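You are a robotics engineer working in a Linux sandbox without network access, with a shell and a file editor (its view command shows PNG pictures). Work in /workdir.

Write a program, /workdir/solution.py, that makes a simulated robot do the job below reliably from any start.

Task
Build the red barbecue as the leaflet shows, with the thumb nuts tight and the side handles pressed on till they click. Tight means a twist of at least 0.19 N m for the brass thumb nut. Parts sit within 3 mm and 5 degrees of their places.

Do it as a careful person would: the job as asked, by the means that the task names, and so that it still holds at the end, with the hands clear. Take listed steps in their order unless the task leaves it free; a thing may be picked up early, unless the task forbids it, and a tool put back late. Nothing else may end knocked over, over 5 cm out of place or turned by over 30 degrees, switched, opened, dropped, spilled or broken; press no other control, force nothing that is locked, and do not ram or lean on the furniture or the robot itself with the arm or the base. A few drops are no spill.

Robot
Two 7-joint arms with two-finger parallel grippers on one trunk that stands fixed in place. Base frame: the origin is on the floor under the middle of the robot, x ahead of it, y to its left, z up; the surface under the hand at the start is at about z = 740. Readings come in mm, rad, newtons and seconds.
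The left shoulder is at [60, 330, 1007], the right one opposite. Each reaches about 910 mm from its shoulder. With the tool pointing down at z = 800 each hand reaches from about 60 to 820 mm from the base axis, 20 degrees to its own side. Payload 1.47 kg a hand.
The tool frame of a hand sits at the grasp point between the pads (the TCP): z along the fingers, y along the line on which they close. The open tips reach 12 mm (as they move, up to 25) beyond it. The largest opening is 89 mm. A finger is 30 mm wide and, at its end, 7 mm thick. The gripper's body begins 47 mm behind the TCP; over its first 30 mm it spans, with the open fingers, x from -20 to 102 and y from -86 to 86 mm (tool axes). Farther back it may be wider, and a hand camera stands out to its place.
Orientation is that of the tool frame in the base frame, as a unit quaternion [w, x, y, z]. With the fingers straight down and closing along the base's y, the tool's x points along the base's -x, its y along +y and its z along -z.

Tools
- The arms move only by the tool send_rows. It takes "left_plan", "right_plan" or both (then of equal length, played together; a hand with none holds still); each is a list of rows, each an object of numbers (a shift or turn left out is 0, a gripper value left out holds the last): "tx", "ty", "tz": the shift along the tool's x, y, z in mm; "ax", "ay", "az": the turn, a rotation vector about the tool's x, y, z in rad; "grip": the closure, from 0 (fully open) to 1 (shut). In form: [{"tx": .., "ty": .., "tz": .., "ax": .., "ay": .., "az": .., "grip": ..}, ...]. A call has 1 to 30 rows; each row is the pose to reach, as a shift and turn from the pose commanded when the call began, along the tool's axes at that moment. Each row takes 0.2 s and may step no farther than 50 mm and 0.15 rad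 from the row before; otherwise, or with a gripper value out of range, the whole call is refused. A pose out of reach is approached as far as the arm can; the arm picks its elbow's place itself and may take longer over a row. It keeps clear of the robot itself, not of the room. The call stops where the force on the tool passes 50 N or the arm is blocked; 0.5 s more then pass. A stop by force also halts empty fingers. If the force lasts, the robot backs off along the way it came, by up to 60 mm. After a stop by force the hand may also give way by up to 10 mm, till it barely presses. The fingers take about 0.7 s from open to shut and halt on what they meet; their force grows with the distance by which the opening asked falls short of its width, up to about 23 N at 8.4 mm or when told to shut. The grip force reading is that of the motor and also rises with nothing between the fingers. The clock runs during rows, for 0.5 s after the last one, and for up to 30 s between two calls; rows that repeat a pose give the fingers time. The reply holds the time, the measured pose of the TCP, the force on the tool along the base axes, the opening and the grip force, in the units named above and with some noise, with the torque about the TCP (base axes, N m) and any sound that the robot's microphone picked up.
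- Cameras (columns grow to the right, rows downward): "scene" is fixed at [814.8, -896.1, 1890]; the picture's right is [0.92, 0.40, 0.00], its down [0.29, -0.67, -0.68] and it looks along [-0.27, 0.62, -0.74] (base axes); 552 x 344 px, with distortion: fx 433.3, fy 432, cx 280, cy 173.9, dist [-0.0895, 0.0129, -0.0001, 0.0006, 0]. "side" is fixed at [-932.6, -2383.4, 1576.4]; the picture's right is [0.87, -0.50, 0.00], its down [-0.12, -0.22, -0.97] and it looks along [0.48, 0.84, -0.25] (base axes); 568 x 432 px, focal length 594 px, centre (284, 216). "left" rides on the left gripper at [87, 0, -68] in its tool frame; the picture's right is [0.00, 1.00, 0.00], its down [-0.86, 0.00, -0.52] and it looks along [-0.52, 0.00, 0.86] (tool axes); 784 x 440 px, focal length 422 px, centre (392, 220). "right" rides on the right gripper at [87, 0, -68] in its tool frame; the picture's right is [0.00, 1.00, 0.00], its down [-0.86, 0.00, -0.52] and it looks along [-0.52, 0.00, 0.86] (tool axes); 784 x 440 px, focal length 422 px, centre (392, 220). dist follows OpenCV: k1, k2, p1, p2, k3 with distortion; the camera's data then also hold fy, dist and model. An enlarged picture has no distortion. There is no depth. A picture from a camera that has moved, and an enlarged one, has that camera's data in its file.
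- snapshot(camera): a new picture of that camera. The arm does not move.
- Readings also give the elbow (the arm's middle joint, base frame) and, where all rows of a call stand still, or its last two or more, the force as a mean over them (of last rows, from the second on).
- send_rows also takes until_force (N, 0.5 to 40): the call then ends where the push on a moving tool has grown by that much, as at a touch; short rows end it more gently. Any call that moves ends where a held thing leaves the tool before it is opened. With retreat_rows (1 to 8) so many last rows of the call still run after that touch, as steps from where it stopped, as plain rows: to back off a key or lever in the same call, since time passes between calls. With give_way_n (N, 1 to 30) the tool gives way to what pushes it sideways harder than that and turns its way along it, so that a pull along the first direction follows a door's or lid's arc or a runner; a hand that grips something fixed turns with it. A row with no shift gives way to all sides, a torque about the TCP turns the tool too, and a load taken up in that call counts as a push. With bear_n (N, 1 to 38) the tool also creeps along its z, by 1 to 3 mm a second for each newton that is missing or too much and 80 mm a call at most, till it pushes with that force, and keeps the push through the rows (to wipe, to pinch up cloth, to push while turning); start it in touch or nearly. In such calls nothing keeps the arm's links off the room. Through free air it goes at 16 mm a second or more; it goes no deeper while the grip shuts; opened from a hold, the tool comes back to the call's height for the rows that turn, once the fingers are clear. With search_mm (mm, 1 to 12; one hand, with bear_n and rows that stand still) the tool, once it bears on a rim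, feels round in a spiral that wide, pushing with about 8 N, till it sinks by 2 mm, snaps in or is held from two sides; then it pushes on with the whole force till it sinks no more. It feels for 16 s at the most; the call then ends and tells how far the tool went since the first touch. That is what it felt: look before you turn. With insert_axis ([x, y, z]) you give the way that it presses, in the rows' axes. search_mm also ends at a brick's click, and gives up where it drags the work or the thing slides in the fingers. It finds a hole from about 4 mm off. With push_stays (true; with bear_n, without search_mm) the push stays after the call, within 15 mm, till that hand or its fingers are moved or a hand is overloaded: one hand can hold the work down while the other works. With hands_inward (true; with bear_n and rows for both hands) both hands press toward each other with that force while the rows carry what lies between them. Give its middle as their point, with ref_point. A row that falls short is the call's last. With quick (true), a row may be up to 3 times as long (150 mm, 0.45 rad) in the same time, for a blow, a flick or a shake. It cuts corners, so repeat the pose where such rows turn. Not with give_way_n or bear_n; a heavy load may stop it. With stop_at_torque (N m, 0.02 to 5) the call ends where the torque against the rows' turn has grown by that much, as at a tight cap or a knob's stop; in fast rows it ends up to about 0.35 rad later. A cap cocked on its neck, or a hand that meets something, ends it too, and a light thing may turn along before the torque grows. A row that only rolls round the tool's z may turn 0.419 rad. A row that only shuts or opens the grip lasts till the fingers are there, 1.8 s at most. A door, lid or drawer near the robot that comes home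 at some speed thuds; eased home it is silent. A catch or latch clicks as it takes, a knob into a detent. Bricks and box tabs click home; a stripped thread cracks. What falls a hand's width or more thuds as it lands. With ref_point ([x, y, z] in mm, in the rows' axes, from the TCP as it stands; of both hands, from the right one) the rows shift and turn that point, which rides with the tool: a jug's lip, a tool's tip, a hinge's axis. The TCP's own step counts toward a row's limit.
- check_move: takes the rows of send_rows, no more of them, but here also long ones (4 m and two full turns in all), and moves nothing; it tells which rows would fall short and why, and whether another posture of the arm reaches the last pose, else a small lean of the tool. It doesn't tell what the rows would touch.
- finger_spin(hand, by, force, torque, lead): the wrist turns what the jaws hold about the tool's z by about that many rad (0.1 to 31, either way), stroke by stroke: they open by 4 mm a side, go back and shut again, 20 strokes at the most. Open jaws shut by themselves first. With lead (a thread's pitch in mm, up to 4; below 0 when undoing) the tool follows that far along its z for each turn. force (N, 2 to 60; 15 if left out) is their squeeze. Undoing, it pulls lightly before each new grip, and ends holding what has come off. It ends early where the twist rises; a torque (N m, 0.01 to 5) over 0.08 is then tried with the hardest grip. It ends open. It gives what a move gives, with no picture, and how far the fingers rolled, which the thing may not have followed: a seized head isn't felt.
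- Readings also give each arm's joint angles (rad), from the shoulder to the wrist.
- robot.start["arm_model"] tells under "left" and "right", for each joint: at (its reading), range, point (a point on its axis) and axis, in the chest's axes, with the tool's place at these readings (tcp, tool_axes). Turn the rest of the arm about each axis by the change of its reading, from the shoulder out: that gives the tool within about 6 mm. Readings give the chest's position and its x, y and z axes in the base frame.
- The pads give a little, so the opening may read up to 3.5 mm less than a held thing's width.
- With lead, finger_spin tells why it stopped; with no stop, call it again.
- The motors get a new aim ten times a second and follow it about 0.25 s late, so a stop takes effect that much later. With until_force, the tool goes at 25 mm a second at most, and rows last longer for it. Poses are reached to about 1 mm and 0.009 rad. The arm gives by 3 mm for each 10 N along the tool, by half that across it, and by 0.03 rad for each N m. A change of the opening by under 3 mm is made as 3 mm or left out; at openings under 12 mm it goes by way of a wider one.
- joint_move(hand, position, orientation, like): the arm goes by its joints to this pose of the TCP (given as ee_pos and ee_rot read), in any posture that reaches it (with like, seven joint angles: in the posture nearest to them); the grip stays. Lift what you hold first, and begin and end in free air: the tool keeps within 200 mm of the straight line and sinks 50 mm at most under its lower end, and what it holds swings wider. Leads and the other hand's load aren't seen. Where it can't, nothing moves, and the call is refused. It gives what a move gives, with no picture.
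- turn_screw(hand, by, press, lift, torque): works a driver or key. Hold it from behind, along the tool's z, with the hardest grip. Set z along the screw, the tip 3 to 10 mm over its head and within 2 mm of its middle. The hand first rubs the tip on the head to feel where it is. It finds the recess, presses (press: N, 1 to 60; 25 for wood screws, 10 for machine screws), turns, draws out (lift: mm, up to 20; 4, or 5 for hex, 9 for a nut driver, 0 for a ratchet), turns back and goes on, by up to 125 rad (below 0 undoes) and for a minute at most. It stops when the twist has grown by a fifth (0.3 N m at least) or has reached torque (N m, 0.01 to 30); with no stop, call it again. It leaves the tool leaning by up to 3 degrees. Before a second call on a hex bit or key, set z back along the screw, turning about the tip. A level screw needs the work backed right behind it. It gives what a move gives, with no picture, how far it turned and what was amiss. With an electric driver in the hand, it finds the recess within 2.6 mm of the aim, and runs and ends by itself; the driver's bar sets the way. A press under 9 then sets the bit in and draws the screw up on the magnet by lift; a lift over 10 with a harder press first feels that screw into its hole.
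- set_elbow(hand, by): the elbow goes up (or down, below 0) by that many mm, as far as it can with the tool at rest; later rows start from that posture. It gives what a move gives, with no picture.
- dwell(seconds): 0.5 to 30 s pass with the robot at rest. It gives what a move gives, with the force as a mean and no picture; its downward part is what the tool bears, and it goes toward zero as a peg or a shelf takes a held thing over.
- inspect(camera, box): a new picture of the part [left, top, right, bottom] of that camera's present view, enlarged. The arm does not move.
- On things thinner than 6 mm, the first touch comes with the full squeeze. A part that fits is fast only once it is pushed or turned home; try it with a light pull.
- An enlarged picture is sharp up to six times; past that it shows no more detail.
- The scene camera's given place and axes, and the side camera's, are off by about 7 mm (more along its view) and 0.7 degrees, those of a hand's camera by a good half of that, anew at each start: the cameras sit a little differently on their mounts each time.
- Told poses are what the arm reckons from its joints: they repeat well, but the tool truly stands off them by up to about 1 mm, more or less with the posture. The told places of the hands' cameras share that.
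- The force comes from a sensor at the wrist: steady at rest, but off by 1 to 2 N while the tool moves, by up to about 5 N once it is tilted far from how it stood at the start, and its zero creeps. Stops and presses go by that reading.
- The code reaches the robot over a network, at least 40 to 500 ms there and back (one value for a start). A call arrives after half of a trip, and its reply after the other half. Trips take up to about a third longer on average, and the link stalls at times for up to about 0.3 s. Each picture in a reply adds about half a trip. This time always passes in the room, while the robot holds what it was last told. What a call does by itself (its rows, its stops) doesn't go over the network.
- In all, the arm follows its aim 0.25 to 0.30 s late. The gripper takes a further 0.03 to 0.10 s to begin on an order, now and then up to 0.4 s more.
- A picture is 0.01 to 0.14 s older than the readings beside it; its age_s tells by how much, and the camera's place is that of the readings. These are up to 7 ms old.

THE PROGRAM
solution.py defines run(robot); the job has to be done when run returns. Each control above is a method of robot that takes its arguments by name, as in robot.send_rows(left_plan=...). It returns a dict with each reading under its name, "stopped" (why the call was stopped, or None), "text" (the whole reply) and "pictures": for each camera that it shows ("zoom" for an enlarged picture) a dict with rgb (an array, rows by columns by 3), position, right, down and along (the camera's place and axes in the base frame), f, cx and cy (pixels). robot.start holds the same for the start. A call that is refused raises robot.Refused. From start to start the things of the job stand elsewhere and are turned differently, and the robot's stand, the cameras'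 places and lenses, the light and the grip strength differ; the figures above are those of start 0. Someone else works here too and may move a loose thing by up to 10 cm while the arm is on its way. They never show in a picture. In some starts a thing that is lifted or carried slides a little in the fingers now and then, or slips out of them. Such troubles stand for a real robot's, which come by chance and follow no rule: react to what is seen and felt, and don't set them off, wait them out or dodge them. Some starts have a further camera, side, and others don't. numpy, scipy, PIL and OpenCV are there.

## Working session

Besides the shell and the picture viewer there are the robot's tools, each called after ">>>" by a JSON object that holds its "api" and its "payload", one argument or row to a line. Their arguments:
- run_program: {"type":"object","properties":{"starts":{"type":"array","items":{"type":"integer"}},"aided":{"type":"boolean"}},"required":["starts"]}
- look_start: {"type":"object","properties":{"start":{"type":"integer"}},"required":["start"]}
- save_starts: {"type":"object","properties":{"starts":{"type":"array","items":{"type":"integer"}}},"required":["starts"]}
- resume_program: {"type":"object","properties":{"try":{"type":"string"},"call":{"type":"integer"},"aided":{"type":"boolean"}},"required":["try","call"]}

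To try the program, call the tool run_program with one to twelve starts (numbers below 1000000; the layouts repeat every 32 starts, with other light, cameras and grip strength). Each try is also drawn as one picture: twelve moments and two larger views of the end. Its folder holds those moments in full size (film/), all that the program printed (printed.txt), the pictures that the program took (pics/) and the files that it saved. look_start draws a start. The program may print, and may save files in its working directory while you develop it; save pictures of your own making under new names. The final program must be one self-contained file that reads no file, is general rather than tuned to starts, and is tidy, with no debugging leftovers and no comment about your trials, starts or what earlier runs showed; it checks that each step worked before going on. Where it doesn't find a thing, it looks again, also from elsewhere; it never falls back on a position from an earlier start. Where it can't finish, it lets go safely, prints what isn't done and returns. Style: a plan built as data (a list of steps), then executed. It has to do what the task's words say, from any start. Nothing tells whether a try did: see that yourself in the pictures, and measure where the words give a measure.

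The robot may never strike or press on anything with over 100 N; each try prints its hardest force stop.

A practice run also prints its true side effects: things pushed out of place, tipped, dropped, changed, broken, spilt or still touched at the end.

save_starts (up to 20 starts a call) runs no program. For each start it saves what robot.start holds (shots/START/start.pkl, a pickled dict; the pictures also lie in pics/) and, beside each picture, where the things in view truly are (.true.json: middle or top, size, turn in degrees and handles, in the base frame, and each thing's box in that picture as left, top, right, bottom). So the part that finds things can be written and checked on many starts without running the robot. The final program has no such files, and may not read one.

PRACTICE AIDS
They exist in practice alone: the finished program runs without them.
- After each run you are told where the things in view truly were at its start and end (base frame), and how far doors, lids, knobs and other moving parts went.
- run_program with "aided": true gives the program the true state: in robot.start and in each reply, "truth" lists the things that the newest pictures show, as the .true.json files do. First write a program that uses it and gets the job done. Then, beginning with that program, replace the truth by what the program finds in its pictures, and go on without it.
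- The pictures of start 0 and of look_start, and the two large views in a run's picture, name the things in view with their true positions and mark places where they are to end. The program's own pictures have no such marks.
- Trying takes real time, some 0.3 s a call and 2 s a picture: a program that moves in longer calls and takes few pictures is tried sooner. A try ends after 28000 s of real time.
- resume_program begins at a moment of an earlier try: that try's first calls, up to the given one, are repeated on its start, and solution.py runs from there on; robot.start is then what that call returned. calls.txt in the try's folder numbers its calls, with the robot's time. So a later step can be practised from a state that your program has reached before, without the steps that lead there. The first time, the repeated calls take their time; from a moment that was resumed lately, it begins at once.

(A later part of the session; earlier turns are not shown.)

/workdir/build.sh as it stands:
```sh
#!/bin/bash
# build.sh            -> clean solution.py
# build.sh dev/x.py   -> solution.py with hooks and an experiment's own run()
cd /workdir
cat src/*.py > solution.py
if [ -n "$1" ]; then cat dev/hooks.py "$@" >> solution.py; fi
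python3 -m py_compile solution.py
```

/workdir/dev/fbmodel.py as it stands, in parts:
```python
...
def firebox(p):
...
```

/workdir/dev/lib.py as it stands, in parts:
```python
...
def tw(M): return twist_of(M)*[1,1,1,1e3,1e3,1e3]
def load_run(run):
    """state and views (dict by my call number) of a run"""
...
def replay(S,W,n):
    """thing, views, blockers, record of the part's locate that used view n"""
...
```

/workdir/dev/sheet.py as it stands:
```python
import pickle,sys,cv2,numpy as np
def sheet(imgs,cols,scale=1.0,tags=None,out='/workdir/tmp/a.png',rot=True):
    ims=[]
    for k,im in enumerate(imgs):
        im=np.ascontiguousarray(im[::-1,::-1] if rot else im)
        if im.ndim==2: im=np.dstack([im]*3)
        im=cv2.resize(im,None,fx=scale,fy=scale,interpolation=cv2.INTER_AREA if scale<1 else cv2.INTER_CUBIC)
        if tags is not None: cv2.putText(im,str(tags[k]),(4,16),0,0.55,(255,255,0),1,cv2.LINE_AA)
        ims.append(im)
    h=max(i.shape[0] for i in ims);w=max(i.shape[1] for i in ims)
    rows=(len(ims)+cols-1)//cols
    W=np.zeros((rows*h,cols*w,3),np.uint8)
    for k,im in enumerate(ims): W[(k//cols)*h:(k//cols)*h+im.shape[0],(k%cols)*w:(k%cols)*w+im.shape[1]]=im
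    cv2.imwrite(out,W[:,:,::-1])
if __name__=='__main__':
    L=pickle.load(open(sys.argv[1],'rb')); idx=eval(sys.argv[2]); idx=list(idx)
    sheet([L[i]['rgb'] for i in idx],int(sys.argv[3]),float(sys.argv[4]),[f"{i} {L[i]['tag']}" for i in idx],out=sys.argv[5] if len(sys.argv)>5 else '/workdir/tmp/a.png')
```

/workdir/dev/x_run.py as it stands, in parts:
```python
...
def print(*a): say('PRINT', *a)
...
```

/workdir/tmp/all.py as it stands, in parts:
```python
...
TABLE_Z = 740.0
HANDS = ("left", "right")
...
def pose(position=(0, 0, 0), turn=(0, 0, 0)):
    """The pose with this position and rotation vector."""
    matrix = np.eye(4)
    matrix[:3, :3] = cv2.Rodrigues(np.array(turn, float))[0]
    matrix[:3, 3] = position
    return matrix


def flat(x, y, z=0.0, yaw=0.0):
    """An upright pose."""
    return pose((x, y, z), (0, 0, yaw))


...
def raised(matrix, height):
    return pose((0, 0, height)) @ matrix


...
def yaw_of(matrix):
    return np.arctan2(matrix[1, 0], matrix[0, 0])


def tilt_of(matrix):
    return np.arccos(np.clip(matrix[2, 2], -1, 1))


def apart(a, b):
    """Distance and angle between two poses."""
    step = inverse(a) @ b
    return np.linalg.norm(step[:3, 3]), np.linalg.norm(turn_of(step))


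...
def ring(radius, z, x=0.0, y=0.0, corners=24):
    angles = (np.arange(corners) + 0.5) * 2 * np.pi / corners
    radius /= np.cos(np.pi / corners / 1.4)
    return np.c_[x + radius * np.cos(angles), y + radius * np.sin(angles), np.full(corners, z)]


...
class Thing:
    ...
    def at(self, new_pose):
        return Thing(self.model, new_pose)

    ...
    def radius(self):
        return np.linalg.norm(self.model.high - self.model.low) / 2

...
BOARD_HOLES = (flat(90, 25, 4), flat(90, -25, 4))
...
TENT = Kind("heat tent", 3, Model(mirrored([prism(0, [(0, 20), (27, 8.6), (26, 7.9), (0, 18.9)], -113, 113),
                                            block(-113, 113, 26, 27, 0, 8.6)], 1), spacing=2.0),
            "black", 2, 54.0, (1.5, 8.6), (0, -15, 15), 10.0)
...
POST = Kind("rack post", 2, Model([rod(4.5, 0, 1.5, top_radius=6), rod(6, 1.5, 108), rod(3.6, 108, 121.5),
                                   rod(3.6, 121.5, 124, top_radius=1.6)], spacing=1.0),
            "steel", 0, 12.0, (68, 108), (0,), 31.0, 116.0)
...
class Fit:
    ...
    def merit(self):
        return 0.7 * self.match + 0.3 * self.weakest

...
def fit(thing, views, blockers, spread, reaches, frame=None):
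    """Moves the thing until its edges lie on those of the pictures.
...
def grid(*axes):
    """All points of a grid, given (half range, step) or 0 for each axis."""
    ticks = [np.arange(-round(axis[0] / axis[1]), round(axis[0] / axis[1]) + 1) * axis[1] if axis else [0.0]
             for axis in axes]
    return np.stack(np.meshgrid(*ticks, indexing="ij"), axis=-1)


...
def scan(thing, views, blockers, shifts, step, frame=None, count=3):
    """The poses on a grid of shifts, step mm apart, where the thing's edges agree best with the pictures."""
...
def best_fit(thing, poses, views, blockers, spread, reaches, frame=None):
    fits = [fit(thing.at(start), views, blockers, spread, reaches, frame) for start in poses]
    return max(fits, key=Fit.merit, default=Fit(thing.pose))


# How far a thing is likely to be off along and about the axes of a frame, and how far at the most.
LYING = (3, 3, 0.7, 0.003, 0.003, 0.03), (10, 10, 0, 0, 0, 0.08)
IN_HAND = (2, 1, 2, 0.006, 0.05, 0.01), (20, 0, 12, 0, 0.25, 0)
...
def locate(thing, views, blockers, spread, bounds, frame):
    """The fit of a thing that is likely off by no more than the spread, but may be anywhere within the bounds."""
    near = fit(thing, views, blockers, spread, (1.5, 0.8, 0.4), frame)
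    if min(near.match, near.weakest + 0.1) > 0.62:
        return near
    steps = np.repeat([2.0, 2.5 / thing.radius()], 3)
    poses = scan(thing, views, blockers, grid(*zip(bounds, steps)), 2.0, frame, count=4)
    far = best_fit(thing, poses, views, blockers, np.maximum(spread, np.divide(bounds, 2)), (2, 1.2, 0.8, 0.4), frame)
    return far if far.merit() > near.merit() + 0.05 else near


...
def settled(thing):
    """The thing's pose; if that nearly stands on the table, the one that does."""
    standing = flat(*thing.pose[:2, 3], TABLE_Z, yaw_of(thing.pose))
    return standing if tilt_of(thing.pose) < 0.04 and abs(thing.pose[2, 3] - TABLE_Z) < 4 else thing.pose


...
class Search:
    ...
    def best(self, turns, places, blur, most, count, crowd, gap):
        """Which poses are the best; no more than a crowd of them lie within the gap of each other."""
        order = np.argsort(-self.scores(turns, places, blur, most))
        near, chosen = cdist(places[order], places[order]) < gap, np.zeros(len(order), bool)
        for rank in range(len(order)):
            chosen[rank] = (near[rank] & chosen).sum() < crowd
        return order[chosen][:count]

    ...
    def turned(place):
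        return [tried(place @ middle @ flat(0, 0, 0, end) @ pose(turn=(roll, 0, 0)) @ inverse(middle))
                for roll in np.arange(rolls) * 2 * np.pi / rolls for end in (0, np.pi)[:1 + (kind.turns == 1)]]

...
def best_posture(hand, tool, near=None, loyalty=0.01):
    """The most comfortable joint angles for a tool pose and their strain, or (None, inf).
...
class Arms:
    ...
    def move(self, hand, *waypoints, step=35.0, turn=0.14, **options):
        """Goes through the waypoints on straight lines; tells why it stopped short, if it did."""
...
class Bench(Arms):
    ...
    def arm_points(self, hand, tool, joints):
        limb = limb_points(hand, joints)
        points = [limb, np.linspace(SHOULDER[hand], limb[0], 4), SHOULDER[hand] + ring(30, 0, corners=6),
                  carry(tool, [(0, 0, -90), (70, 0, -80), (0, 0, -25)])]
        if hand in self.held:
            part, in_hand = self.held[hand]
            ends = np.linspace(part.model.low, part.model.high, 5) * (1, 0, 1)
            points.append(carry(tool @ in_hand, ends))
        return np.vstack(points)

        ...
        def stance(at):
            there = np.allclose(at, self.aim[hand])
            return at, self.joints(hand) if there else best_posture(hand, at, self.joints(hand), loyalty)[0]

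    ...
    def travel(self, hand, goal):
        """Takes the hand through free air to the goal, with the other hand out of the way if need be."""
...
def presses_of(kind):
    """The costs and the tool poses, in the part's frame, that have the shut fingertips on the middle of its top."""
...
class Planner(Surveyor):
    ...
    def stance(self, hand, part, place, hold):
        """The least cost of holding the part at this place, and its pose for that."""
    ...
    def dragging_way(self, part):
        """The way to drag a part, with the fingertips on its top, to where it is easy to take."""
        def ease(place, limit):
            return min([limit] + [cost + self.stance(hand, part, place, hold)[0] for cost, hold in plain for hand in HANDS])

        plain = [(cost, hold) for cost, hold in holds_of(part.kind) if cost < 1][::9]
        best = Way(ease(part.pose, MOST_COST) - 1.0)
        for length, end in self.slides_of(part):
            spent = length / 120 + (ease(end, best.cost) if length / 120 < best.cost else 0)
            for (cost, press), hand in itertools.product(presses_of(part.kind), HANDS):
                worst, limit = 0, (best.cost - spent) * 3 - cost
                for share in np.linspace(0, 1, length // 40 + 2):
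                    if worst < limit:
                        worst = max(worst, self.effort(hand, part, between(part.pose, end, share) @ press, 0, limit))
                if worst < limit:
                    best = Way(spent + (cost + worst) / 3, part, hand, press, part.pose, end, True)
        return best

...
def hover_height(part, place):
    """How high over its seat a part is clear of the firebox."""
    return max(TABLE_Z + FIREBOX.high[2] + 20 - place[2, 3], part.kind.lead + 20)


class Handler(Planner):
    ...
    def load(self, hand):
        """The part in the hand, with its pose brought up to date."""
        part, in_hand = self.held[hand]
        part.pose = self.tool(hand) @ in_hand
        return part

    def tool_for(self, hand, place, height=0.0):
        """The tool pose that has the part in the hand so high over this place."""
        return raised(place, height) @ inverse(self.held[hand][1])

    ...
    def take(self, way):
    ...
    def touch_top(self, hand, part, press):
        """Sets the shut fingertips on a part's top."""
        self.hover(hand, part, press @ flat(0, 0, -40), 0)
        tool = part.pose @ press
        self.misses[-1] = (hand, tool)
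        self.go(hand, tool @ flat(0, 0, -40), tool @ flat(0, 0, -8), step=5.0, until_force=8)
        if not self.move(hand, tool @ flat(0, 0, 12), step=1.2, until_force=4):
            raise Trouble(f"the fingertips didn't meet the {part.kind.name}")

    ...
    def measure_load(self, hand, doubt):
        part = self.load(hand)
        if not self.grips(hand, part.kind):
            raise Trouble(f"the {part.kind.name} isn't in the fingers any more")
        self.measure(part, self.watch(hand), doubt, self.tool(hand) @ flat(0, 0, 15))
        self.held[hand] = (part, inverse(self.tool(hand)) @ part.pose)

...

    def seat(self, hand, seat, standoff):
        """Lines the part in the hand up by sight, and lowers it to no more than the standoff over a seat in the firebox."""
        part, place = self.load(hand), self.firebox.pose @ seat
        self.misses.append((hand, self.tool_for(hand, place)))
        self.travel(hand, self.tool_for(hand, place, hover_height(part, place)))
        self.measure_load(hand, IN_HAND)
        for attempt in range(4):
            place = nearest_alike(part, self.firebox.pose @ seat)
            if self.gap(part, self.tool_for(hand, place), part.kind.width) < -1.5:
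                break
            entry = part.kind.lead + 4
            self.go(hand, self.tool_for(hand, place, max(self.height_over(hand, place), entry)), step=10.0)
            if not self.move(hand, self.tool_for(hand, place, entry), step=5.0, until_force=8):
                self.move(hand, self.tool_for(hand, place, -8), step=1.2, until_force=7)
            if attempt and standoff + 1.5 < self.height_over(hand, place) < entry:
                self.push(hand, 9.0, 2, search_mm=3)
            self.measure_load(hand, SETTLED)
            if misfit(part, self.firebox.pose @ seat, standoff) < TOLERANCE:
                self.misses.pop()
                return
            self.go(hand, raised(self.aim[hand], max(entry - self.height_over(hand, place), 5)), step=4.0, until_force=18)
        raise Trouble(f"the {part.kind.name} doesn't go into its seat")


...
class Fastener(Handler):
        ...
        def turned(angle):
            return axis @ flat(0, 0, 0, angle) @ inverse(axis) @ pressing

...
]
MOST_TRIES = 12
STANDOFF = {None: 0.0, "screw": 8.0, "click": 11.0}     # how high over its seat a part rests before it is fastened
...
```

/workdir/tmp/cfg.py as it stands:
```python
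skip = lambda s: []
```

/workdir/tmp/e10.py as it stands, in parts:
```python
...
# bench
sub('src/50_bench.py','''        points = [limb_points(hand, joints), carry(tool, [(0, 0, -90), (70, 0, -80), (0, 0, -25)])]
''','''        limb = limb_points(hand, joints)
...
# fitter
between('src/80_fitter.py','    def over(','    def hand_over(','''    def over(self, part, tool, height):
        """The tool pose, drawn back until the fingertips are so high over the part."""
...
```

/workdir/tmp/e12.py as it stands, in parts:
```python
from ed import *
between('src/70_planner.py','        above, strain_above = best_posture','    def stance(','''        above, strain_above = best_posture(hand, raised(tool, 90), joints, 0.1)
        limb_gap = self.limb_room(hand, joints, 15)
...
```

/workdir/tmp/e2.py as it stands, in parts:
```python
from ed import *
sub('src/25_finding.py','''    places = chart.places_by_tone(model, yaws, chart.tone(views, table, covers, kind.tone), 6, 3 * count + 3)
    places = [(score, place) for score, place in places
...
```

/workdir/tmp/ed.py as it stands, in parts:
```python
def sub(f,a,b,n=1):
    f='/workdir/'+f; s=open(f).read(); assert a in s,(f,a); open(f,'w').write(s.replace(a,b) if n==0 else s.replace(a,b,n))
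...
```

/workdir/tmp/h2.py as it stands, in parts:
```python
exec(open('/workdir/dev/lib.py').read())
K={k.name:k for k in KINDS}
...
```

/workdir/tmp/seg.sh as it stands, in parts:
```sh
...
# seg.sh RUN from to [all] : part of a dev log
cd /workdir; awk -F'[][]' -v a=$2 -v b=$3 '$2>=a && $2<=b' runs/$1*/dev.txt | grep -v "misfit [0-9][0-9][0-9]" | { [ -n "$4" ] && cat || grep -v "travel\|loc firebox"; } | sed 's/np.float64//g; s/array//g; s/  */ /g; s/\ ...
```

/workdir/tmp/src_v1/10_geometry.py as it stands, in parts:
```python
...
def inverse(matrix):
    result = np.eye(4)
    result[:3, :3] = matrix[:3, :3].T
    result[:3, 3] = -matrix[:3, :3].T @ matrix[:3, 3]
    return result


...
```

View /workdir/tmp/a.png

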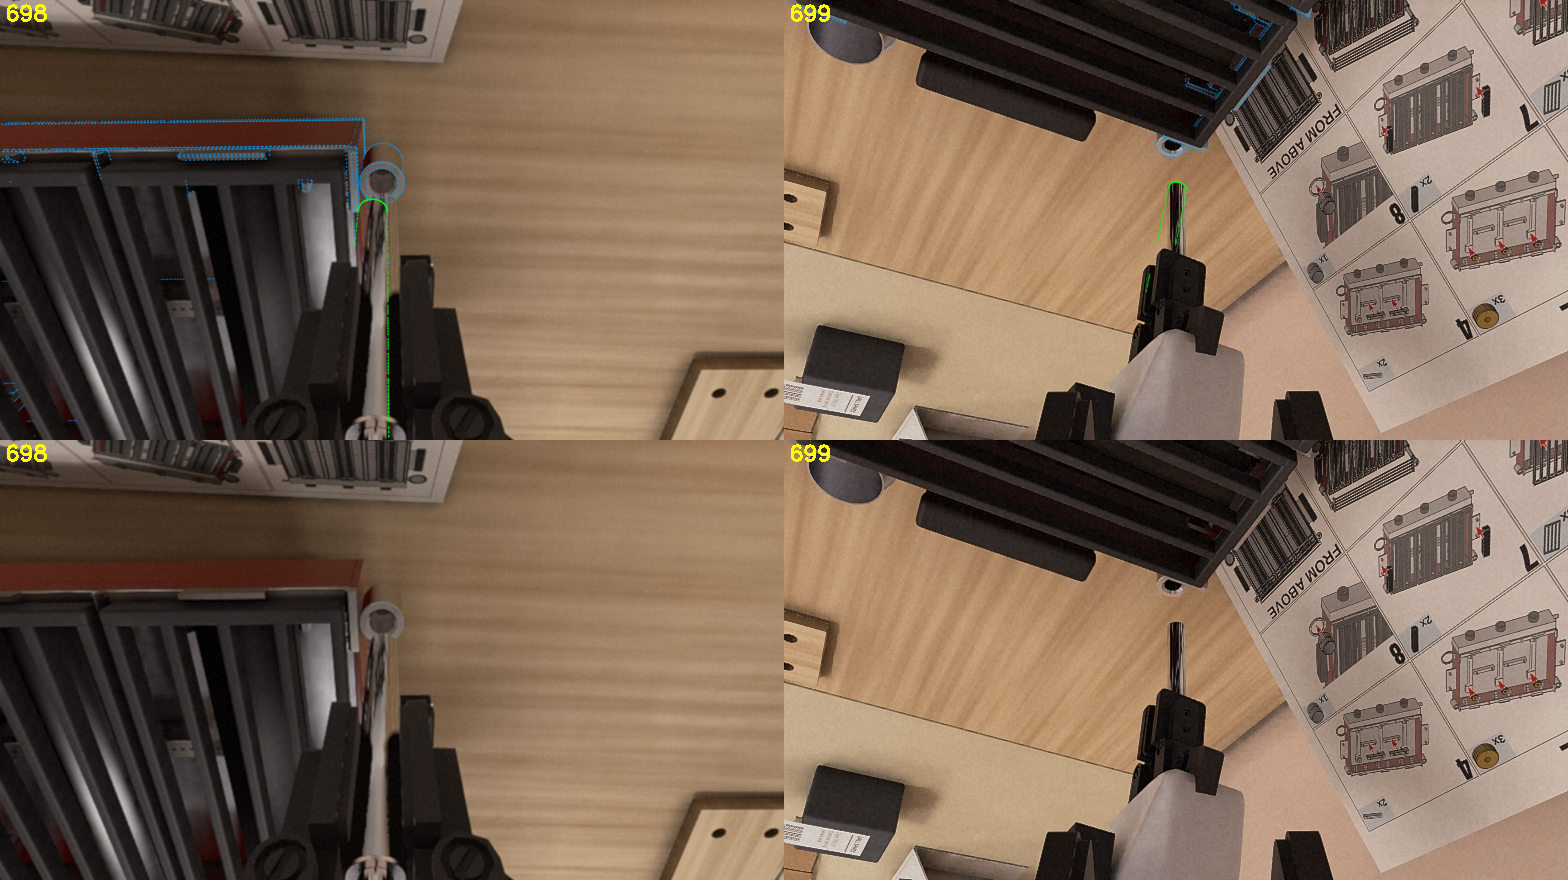

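```bash
cd /workdir; grep -H "loc rack post" runs/03[578]*/dev.txt | sed 's/runs\///; s/\/dev.txt//; s/  */ /g; s/\[ /[/g' | awk '{s=$0; sub(/.*moved \[/,"",s); sub(/\]/,"",s); n=split(s,a," "); m=0; for(i=1;i<=3;i++){v=a[i]<0?-a[i]:a[i]; if(v>m)m=v}; r=0; for(i=4;i<=5;i++){v=a[i]<0?-a[i]:a[i]; if(v>r)r=v}; if(m>2.5||r>30) print}' | head -50; grep -c "loc rack post" runs/038*/dev.txt | head -3; sed -n 1,80p dev/lib.py
```

```text
035_start170:[675] loc rack post [674, 675] 0.63/0.57 moved [0.1 0.1 0.4 -0. -30.9 -0.1]
035_start170:[699] loc rack post [698, 699] 0.65/0.58 moved [-4.7 0.1 5.9 -0.4 130.4 0.1]
035_start170:[706] loc rack post [705, 706] 0.72/0.69 moved [4.5 -0.3 -3.4 1.1 -118.1 -0.1]
035_start170:[712] loc rack post [711, 712] 0.59/0.56 moved [0.7 0.3 0.4 -0.8 46.8 0. ]
035_start209:[654] loc rack post [654] 0.66/0.65 moved [-1.3 2.6 -0.2 0.2 0. -1.3]
035_start216:[639] loc rack post [638, 639] 0.75/0.71 moved [3. -1.5 -2.1 5. 1.7 10.7]
035_start216:[664] loc rack post [663, 664] 0.52/0.39 moved [1. 0.5 -2.6 -4.5 -3.3 0.9]
037_start230:[731] loc rack post [731] 0.67/0.64 moved [-4.1 4.1 -0.1 0.7 -0.2 76.2]
037_start230:[739] loc rack post [738, 739] 0.62/0.46 moved [-8.8 -0.5 -4.8 0.7 183.3 0.1]
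037_start230:[924] loc rack post [923, 924] 0.56/0.37 moved [-0.5 -0.6 -0.3 -5.3 35.6 0.3]
037_start239:[816] loc rack post [815, 816] 0.63/0.63 moved [3.8 0.1 -5.7 -0.3 -10.7 0. ]
037_start250:[684] loc rack post [684] 0.75/0.75 moved [1.2 3. -0.3 0.4 -0.5 79.3]
037_start250:[709] loc rack post [709] 0.74/0.74 moved [-4.6 4.4 -0.2 -0.3 1. 79.1]
037_start250:[717] loc rack post [716, 717] 0.63/0.54 moved [5. 0.3 -6.9 -0.3 3.2 -0.3]
037_start252:[655] loc rack post [655] 0.74/0.73 moved [-0.7 4. -0.2 0.3 0.1 80. ]
037_start252:[665] loc rack post [663, 665] 0.68/0.64 moved [4.1 0.3 -4.2 -1.9 1.1 -1.8]
037_start252:[689] loc rack post [688, 689] 0.74/0.62 moved [3.3 1.2 -5.7 -2.2 2.5 -0.8]
037_start256:[763] loc rack post [763] 0.63/0.60 moved [0.2 2.8 -0.2 0.5 0.5 3.1]
037_start256:[773] loc rack post [771, 773] 0.67/0.61 moved [3.8 -0.1 -6.5 -3.2 13.6 -0.9]
037_start256:[797] loc rack post [796, 797] 0.68/0.57 moved [2.9 0.4 -6. -0.7 2.5 0.6]
037_start256:[803] loc rack post [802, 803] 0.60/0.57 moved [3.6 -0.2 -2. 0.2 10.3 -0. ]
037_start256:[810] loc rack post [809, 810] 0.66/0.64 moved [-1.5 0.1 1.9 -0.2 -70.7 0. ]
038_start257:[699] loc rack post [698, 699] 0.55/0.45 moved [-9.3 -2.8 -10.6 6. 173.7 0.3]
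038_start261:[686] loc rack post [685, 686] 0.65/0.60 moved [2.1 1.6 -2.6 -1.2 -4.8 -2.4]
038_start267:[710] loc rack post [710] 0.71/0.70 moved [5.2 1. -0.2 0.3 -0.7 -81. ]
038_start267:[719] loc rack post [718, 719] 0.81/0.80 moved [4.2 0. -2.3 3.4 -1.7 6.3]
038_start267:[735] loc rack post [735] 0.69/0.67 moved [1.1 3.2 -0.1 0.6 0.1 0.8]
038_start267:[743] loc rack post [742, 743] 0.64/0.48 moved [-5.8 -1. -5.1 1.1 141. 0.5]
038_start267:[748] loc rack post [747, 748] 0.58/0.56 moved [7.7 0.6 -2.5 -1.1 -106.4 0. ]
runs/038_start257/dev.txt:10
runs/038_start258/dev.txt:8
runs/038_start259/dev.txt:8
import pickle,json,glob,os,sys,time
exec(compile(''.join(open(f).read() for f in sorted(glob.glob('/workdir/src/*.py'))),'/workdir/tmp/all.py','exec'))
open('/workdir/tmp/all.py','w').write(''.join(open(f).read() for f in sorted(glob.glob('/workdir/src/*.py'))))
sys.path.insert(0,'/workdir/dev')
from sheet import sheet
np.set_printoptions(suppress=True,linewidth=200,precision=2)
def truth(s): return json.load(open(f'/workdir/shots/{s%32}/pics/000_scene.true.json'))['things']
def truthF(s):
    t=[t for t in truth(s) if 'firebox' in t['name']][0]
    return flat(*t['centre'][:2],740,np.radians(t['yaw']+90))@flat(15,8.5)
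def logviews(run,mounts=None):
    L=pickle.load(open(f'/workdir/runs/{run}/log.pkl','rb'))
    return [View(p,p['hand'],p['reading'][p['hand']+'_gripper_width'] if 'reading' in p else 88,np.eye(4) if mounts is None else mounts[p['hand']]) for p in L]
def draw(view,things,blockers=(),scale=1,im=None,col=(0,255,0)):
    if im is None: im=cv2.resize(view.rgb,None,fx=scale,fy=scale,interpolation=cv2.INTER_CUBIC)
    for t in things:
        P,T=visible_edges(t,view,[b for b in blockers if b is not t],5000)
        for u,v in zip(view.pixels(P-T*.3),view.pixels(P+T*.3)):
            cv2.line(im,tuple((((u+.5)*scale-.5)*16).astype(int)),tuple((((v+.5)*scale-.5)*16).astype(int)),col,1,cv2.LINE_AA,4)
    return im
def tw(M): return twist_of(M)*[1,1,1,1e3,1e3,1e3]
def load_run(run):
    """state and views (dict by my call number) of a run"""
    d=glob.glob(f'/workdir/runs/{run}*')[0]; S=pickle.load(open(d+'/state.pkl','rb'))
    fs=[f for f in sorted(glob.glob(d+'/pics/*.png'),key=lambda f:int(os.path.basename(f).split('_')[0])) if not os.path.basename(f).startswith('000')]
    fs=fs[len(fs)-len(S['views']):]
    class Lazy(dict):
        def __missing__(self,n):
            k=[v['n'] for v in S['views']].index(n); v=S['views'][k]; T=v['told']
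            pic=dict(rgb=np.ascontiguousarray(cv2.imread(fs[k])[:,:,::-1]),position=T[:3,3],right=T[:3,0],down=T[:3,1],along=T[:3,2],f=v['focal'],cx=v['centre'][0]+.5,cy=v['centre'][1]+.5)
            w=View(pic,v['hand'],S['mounts'][v['hand']],[Thing(gripper_model(round(v['opening']),False),v.get('tool',T@inverse(CAMERA_IN_TOOL)))]+([Thing(gripper_model(round(v['other'][1]),True),v['other'][0])] if 'other' in v else [])); w.n=n; w.file=fs[k]; self[n]=w; return w
    S['ns']=[v['n'] for v in S['views']]
    return S,Lazy()
def replay(S,W,n):
    """thing, views, blockers, record of the part's locate that used view n"""
    K={k.name:k for k in KINDS}; f=[f for f in S['fits'] if n in f['ns'] and f['kind']][-1]
    views=[W[m] for m in f['ns']]
    for v,c in zip(views,f['cams']): v.camera=c
    for v,m in zip(views,f.get('before',[])): v.before=m and W[m]
    bl=[]
    for name,T in f['blockers']: bl+=[Thing(FIREBOX,T),Thing(KNOBS,T)] if name=='firebox' else [Part(K[name].model,T,K[name])]
    bl+=[Thing(LEAFLET,S['leaflet'])]
    k=K[f['kind'][0]]; return Part(k.model,f['start'],k),views,bl,f
```

```bash
cd /workdir; cat > tmp/q2.py <<'EOF'
exec(open('/workdir/dev/lib.py').read())
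for run, n in [('038_start257',699),('038_start267',743),('038_start267',748),('037_start230',739),('037_start250',717),('037_start256',773),('037_start256',810),('037_start239',816)]:
    S,W=load_run(run); t,views,bl,f=replay(S,W,n); frame=f['frame']; spread,bounds=f['doubt']
    mv=lambda p: tw(inverse(frame)@p@inverse(t.pose)@frame).round(1)
    near=fit(t,views,bl,spread,(1.5,.8,.4),frame); print(run,n,'near %.2f/%.2f'%(near.match,near.weakest),near.count,mv(near.pose))
    steps=np.repeat([2.0,2.5/t.radius()],3)
    poses=scan(t,views,bl,grid(*zip(bounds,steps)),2.0,frame,count=6)
    for p in poses+[t.pose]:
        r=fit(t.at(p),views,bl,np.maximum(spread,np.divide(bounds,2)),(2,1.2,.8,.4),frame)
        print('    ',mv(p),'-> %.2f/%.2f'%(r.match,r.weakest),r.count,mv(r.pose))
EOF
python3 tmp/q2.py
```

```text
038_start257 699 near 0.41/0.36 270 [-0.4  1.1  1.3  2.7 10.   0.6]
     [ 4. -0. -6.  0.  0. -0.] -> 0.43/0.31 241 [  5.6  -1.6  -9.3  13.4 -31.6   5.8]
     [ 10.   -0.   -6.    0.  -79.9  -0. ] -> 0.50/0.42 257 [  12.2   -0.8   -7.9   24.1 -118.9   12.4]
     [-2.  -0.  -8.   0.  79.9  0. ] -> 0.55/0.45 272 [ -9.3  -2.8 -10.6   6.  173.7   0.3]
     [-14.    0.   -6.    0.  239.7   0. ] -> 0.52/0.43 264 [-10.1   0.8  -6.6  -3.8 192.   -1.1]
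     [  16.     0.    -4.     0.  -159.8    0. ] -> 0.56/0.45 319 [  15.2   -0.5   -6.8   22.  -161.9   12.5]
     [ -2.    0.   -6.    0.  239.7   0. ] -> 0.38/0.33 287 [ -3.4  -2.6  -3.3  -6.3 242.1   2.4]
     [ 0. -0. -0.  0.  0. -0.] -> 0.26/0.27 258 [  1.   -1.7  -0.9  13.9 -27.9   5.1]
038_start267 743 near 0.46/0.40 282 [-2.2 -1.1  2.  -1.4 41.2  0.3]
     [ 4. -0. -4. -0. -0. -0.] -> 0.62/0.51 262 [ 3.7 -0.5 -5.9  9.1 10.5 -0.7]
     [ 10.   -0.   -4.   -0.  -79.9   0. ] -> 0.54/0.41 283 [ 11.6  -0.1  -5.3  12.  -97.5   2.5]
     [-10.   -0.   -2.   -0.  199.8  -0. ] -> 0.64/0.48 238 [ -5.8  -1.   -5.1   1.1 141.    0.5]
     [-14.    0.   -2.   -0.  239.7  -0. ] -> 0.62/0.46 244 [-10.   -0.9  -4.4   2.3 199.2   0.1]
     [  18.    -0.    -2.    -0.  -199.8    0. ] -> 0.53/0.35 448 [  18.3   -0.3   -4.1    3.2 -190.     1. ]
     [  0.   -0.    2.   -0.  199.8  -0. ] -> 0.45/0.38 290 [ -0.8  -1.1   1.    3.  199.1  -1.2]
     [ 0. -0.  0. -0. -0. -0.] -> 0.45/0.34 276 [-1.7 -1.2 -0.1 -2.4 43.5  0.4]
038_start267 748 near 0.46/0.33 111 [ 0.4  0.6 -0.1 -0.9 18.9  0.1]
     [ 4. -0. -2. -0.  0. -0.] -> 0.58/0.56 109 [   7.7    0.6   -2.5   -1.1 -106.4    0. ]
     [-4. -0.  2. -0.  0. -0.] -> 0.53/0.41 102 [-4.1  0.7  2.1 -1.3 13.6 -0. ]
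     [-0.  0.  0. -0. -0. -0.] -> 0.53/0.44 109 [  2.3   0.6  -1.1  -1.  -15.1  -0. ]
037_start230 739 near 0.49/0.44 270 [-0.7 -0.6  1.5 -2.1 23.5  0.2]
     [ -6.   -0.   -4.    0.  119.9  -0. ] -> 0.61/0.44 229 [ -6.7  -0.5  -5.1   0.8 153.1  -0. ]
     [-12.   -0.   -2.   -0.  199.8  -0. ] -> 0.62/0.46 237 [ -8.8  -0.5  -4.8   0.7 183.3   0.1]
     [  12.    -0.    -4.     0.  -119.9   -0. ] -> 0.56/0.45 297 [  14.4   -0.1   -5.2    6.7 -133.6    2.2]
     [  6.  -0.  -4.  -0. -40.  -0.] -> 0.53/0.38 262 [  8.   -0.5  -5.8   2.4 -46.5  -0.6]
     [  20.    -0.    -2.     0.  -239.7   -0. ] -> 0.51/0.40 444 [  20.5   -1.    -4.5   -1.9 -217.1   -2.5]
     [  4.   -0.   -2.   -0.  159.8  -0. ] -> 0.40/0.38 277 [  1.6  -0.5  -1.8  17.3 170.2  -6.4]
     [ 0. -0.  0. -0. -0. -0.] -> 0.49/0.44 275 [-0.9 -0.9  1.7 -6.7 26.8  0.6]
037_start250 717 near 0.46/0.41 259 [-1.3  0.1  1.3 -0.4 31.4 -0. ]
     [ 6.  0. -6. -0. -0.  0.] -> 0.63/0.54 238 [ 5.   0.3 -6.9 -0.3  3.2 -0.3]
     [-10.    0.   -4.    0.  199.8   0. ] -> 0.54/0.39 252 [ -9.5   0.   -5.5  -2.6 203.    1. ]
     [ -4.    0.   -6.    0.  119.9   0. ] -> 0.57/0.43 242 [ -8.9   0.   -5.6  -3.2 193.7   1.3]
     [  14.     0.    -6.    -0.  -119.9    0. ] -> 0.51/0.39 288 [  15.4   -0.6   -6.2  -11.4 -136.    -4.5]
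     [ 2.  0. -6.  0. 40.  0.] -> 0.56/0.40 235 [ -3.    0.1  -6.5  -1.5 113.7   0.2]
     [  2.    0.   -0.    0.  199.8   0. ] -> 0.51/0.47 279 [  3.9   0.3   1.4   4.5 145.1  -1.5]
     [-0.  0.  0. -0.  0.  0.] -> 0.44/0.39 265 [-1.6  0.   2.1 -0.7 31.3 -0.2]
037_start256 773 near 0.46/0.41 262 [-1.9 -0.5  1.  -3.1 33.8 -1. ]
     [ 4.  0. -6.  0. -0.  0.] -> 0.67/0.61 252 [ 3.8 -0.1 -6.5 -3.2 13.6 -0.9]
     [ 10.    0.   -4.   -0.  -79.9   0. ] -> 0.48/0.39 274 [ 11.1  -0.4  -5.2  -4.8 -86.5  -3.1]
     [-2.   0.  -6.   0.  79.9  0. ] -> 0.52/0.49 234 [ 2.2 -0.2 -9.  -4.5 51.2 -2.2]
     [-10.    0.   10.    0.  239.7   0. ] -> 0.45/0.36 355 [ -9.2  -0.4   9.3 -12.1 232.    3.4]
     [ -8.    0.   -6.    0.  159.8   0. ] -> 0.57/0.48 237 [ -7.7  -0.2  -7.   -2.8 171.4   0.2]
     [  16.     0.    -4.    -0.  -159.8    0. ] -> 0.56/0.47 353 [  14.6   -0.5   -4.2   -6.  -127.6   -3.9]
     [ 0.  0.  0.  0. -0.  0.] -> 0.46/0.41 258 [-2.  -0.6  0.8 -3.2 35.5 -1.1]
037_start256 810 near 0.54/0.54 54 [-0.   0.2  0.  -0.2 -5.9  0.1]
     [ -4.  -0.   0.  -0. -40.  -0.] -> 0.66/0.63 47 [ -2.5   0.    0.2  -0.1 -38.6  -0. ]
     [  -2.    -0.     0.    -0.  -119.9   -0. ] -> 0.64/0.65 58 [ -1.    0.    1.    0.1 -93.2  -0. ]
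     [ 0. -0.  2. -0.  0.  0.] -> 0.66/0.64 49 [ -1.5   0.1   1.9  -0.2 -70.7   0. ]
     [   4.    -0.     0.    -0.  -119.9   -0. ] -> 0.62/0.60 68 [   1.     0.2    0.7    0.4 -151.3    0.1]
     [-4.  -0.  -2.  -0.  79.9 -0. ] -> 0.65/0.61 50 [-3.7  0.  -2.3 -0.1  5.2  0. ]
     [ -4.   -0.    4.   -0.  119.9  -0. ] -> 0.55/0.56 83 [-4.7 -0.1 10.1 -1.1 72.5  0. ]
     [-0. -0.  0. -0.  0.  0.] -> 0.69/0.68 48 [ -1.3   0.   -0.2  -0.1 -77.3  -0. ]
037_start239 816 near 0.48/0.38 148 [-0.3  0.  -0.2 -0.3 22.8  0. ]
     [ 2.  -0.  -4.  -0.  79.9 -0. ] -> 0.63/0.63 193 [  3.8   0.1  -5.7  -0.3 -10.7   0. ]
     [ 4. -0. -2. -0. -0. -0.] -> 0.57/0.58 152 [  3.9  -0.   -3.   -0.4 -10.3   0.1]
     [-4. -0. -4. -0. -0. -0.] -> 0.50/0.47 143 [-4.9 -0.4 -3.2  0.9 34.4  0. ]
     [-4. -0.  4. -0. -0. -0.] -> 0.48/0.45 147 [-4.6 -0.1  4.3  1.5 33.5 -0.1]
     [-0. -0.  0.  0. -0. -0.] -> 0.58/0.58 164 [ 2.7 -0.  -1.9 -0.2  5.8  0. ]
```

```bash
cd /workdir/tmp; cat ed.py; cat > e40.py <<'EOF'
from ed import *
sub('50_bench', "SHOULDER[hand] + ring(30, 0, corners=6)", "SHOULDER[hand] + ring(65, 0, corners=8)")
sub('25_finding', '''    """The thing's pose; if that nearly stands on the table, the one that does."""
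    standing = flat(*thing.pose[:2, 3], TABLE_Z, yaw_of(thing.pose))
    return standing if tilt_of(thing.pose) < 0.04 and abs(thing.pose[2, 3] - TABLE_Z) < 4 else thing.pose
''', '''    """The thing's pose; if that nearly stands on the table, or a post in its board, the one that does."""
    level = TABLE_Z + BOARD_HOLES[0][2, 3] * (thing.model is POST.model)
    standing = flat(*thing.pose[:2, 3], level, yaw_of(thing.pose))
    return standing if tilt_of(thing.pose) < 0.04 and thing.pose[2, 3] < level + 4 else thing.pose
''')
sub('20_vision', "(10, 10, 0, 0, 0, 0.08)", "(16, 16, 0, 0, 0, 0.1)")
sub('20_vision', '''    poses = scan(thing, views, blockers, grid(*zip(bounds, steps)), 2.0, frame, count=4)
    far = best_fit(thing, poses, views, blockers, np.maximum(spread, np.divide(bounds, 2)), (2, 1.2, 0.8, 0.4), frame)
    return far if far.merit() > near.merit() + 0.05 else near
''', '''    spread = np.maximum(spread, np.divide(bounds, 2))
    fits = [fit(thing.at(start), views, blockers, spread, (2, 1.2, 0.8, 0.4), frame)
            for start in scan(thing, views, blockers, grid(*zip(bounds, steps)), 2.0, frame, count=4)]
    far = max(fits, key=lambda seen: seen.merit() - 0.3 * apart(thing.pose, seen.pose)[1])
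    return far if far.merit() > near.merit() + 0.05 else near
''')
sub('70_planner', '''        """The way to drag a part, with the fingertips on its top, to where it is easy to take."""
''', '''        """The way to drag a part, with the fingertips on its top, to where it is easy to take.

        On a heat tent they go behind the ridge.
        """
''')
sub('70_planner', '''            for (cost, press), hand in itertools.product(presses_of(part.kind), HANDS):
                worst, limit = 0, (best.cost - spent) * 3 - cost
''', '''            behind = flat(0, -10 * (part.kind is TENT) * (inverse(part.pose) @ end)[1, 3] / length)
            for (cost, press), hand in itertools.product(presses_of(part.kind), HANDS):
                press, worst, limit = behind @ press, 0, (best.cost - spent) * 3 - cost
''')
sub('80_fitter', '''tool @ flat(0, 0, -40), tool @ flat(0, 0, -8), step=5.0, until_force=8)
        if not self.move(hand, tool @ flat(0, 0, 12), step=1.2, until_force=4):''', '''tool @ flat(0, 0, -40), raised(tool, 10), step=5.0, until_force=8)
        if not self.move(hand, raised(tool, -14), step=1.2, until_force=4):''')
sub('80_fitter', '''    def seat(self, hand, seat, standoff):
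        """Lines the part in the hand up by sight, and lowers it to no more than the standoff over a seat in the firebox."""
        part, place = self.load(hand), self.firebox.pose @ seat
        self.misses.append((hand, self.tool_for(hand, place)))
        self.travel(hand, self.tool_for(hand, place, hover_height(part, place)))
        self.measure_load(hand, IN_HAND)
''', '''    def present(self, hand, place):
        """Holds the part over a place and measures it there, a second time if it has slid so that it has to be turned."""
        part, height = self.load(hand), hover_height(self.load(hand), place)
        for _ in range(2):
            self.travel(hand, self.tool_for(hand, place, height))
            self.measure_load(hand, IN_HAND)
            if best_posture(hand, self.tool_for(hand, place, height))[0] is not None:
                return
            place = self.stance(hand, part, place, inverse(self.held[hand][1]))[1]
            if place is None:
                return

    def seat(self, hand, seat, standoff):
        """Lines the part in the hand up by sight, and lowers it to no more than the standoff over a seat in the firebox."""
        part = self.load(hand)
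        self.misses.append((hand, self.tool_for(hand, self.firebox.pose @ seat)))
        self.present(hand, self.firebox.pose @ seat)
''')
sub('85_plan', "MOST_TRIES = 12", "MOST_TRIES = 16")
EOF
python3 e40.py; cd ..; ./build.sh; cat tmp/s1.py | head -30; cat tmp/simp.py | head -30
```

```text
def sub(f,a,b,n=1):
    f='/workdir/'+f; s=open(f).read(); assert a in s,(f,a); open(f,'w').write(s.replace(a,b) if n==0 else s.replace(a,b,n))
def between(f,a,b,new):
    f='/workdir/'+f; s=open(f).read(); i=s.index(a); j=s.index(b,i+1) if b else len(s); open(f,'w').write(s[:i]+new+s[j:])
__name__='x'
exec(open('/workdir/dev/sim.py').read())
if sys.argv[1]=='0':
    simulate('037_start245:599',range(5,8)); simulate('037_start254:287',range(5,20)); simulate('037_start250'); 
else:
    simulate('037_start230'); simulate('037_start256'); simulate('037_start252')
__name__='x'
exec(open('/workdir/dev/sim.py').read())
def case(run, k, roll, seed, pitch=0.0):
    rng=np.random.default_rng(seed)
    def edit(b):
        for s in PLAN[:k]:
            p=[p for p in b.parts if p.kind is s.kind and not p.step][0]; p.pose=b.firebox.pose@s.seat; p.step=s; p.fastened=True
        kind=PLAN[k].kind; ps=[p for p in b.parts if p.kind is kind and not p.step]; p=ps[0]
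        for q,s in zip(ps[1:],[s for s in PLAN[k+1:] if s.kind is kind]): q.pose=b.firebox.pose@s.seat; q.step=s; q.fastened=True
        while True:
            spot=carry(b.table.pose,(rng.uniform(-330,100),rng.uniform(-450,450),0))
            p.pose=on_table(p,flat(*spot,rng.uniform(0,6.3))@pose(turn=(roll,0,0))@pose(-kind.model.middle))
            if clearance(p,b.obstacles(p),15)>=15 and not b.over_firebox(p.middle()): break
        print(kind.name,'roll',roll,'at',p.middle().round(),end=' ')
    simulate(run,[k],edit)
cases=[(2,2.06),(2,np.pi),(7,np.pi/2),(7,np.pi),(15,np.pi/2),(15,np.pi),(10,np.pi-0.4),(18,np.pi/2),(16,np.pi/2),(16,np.pi),(13,np.pi),(19,np.pi)]
par=int(sys.argv[1])
for i,(k,roll) in enumerate(cases):
    if i%2==par: case(['035_start209','035_start213','033_start170'][i%3],k,roll,i)Traceback (most recent call last):
  File "/workdir/tmp/e40.py", line 2, in <module>
    sub('50_bench', "SHOULDER[hand] + ring(30, 0, corners=6)", "SHOULDER[hand] + ring(65, 0, corners=8)")
    ~~~^^^^^^^^^^^^^^^^^^^^^^^^^^^^^^^^^^^^^^^^^^^^^^^^^^^^^^^^^^^^^^^^^^^^^^^^^^^^^^^^^^^^^^^^^^^^^^^^^^
  File "/workdir/tmp/ed.py", line 2, in sub
    f='/workdir/'+f; s=open(f).read(); assert a in s,(f,a); open(f,'w').write(s.replace(a,b) if n==0 else s.replace(a,b,n))
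                       ~~~~^^^
FileNotFoundError: [Errno 2] No such file or directory: '/workdir/50_bench'
```

```bash
cd /workdir/tmp; sed -i -E "s/^sub\('([0-9]+_[a-z]+)'/sub('src\/\1.py'/" e40.py; python3 e40.py; cd ..; ./build.sh; (timeout 550 python3 tmp/s1.py 0 > tmp/o0.txt 2>&1 &) ; timeout 550 python3 tmp/s1.py 1 > tmp/o1.txt 2>&1; sleep 5; cat tmp/o0.txt tmp/o1.txt | cut -c1-220
```

```text
037_start245 119s clock 179 
    5: *r6.2/1.1 via [ 416. -172.  740.] (112s) r0.6/0.1
037_start254 45s clock 665 
    5: *r6.6/1.1 via [ 287. -247.  756.] *r2.4/1.2 via [ 293. -247.  742.] r0.8/0.0
    15: *l0.5/-0.5 drag [ 23. -39.] l1.1/0.0
    19: *l0.2/0.0 drag [-11. -11.] l0.6/0.3
037_start250 27s clock 788 
037_start230 101s clock 887 
    3: *r1.9/0.0 via [341.   1. 740.] (35s) l0.4/-0.0
    4: *r2.4/-0.4 via [341.   1. 740.] l0.4/-0.0
    5: *r3.4/-0.6 via [ 414. -196.  740.] (22s) r0.3/-0.0
037_start256 68s clock 943 
    4: *r2.5/-0.5 via [244. -70. 740.] l0.4/0.0
    5: *r3.4/-0.6 via [462. -70. 740.] l0.4/0.0
    15: *l0.7/0.5 drag [-52. -30.] l1.1/0.0
    19: *r1.1/0.8 drag [-30. -52.] l0.4/-0.1
037_start252 76s clock 917 
    3: *r1.9/-0.1 via [510. -98. 740.] (18s) l0.5/0.0
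    4: *r2.5/-0.4 via [268. -98. 740.] l0.9/-0.0
    5: *r2.8/-0.6 via [ 389. -147.  740.] r0.4/-0.0
    15: *l1.4/0.8 drag [-130.  -35.] l1.1/0.0
```

```bash
cd /workdir; ./build.sh dev/x_run.py
```

```text
(no output)
```

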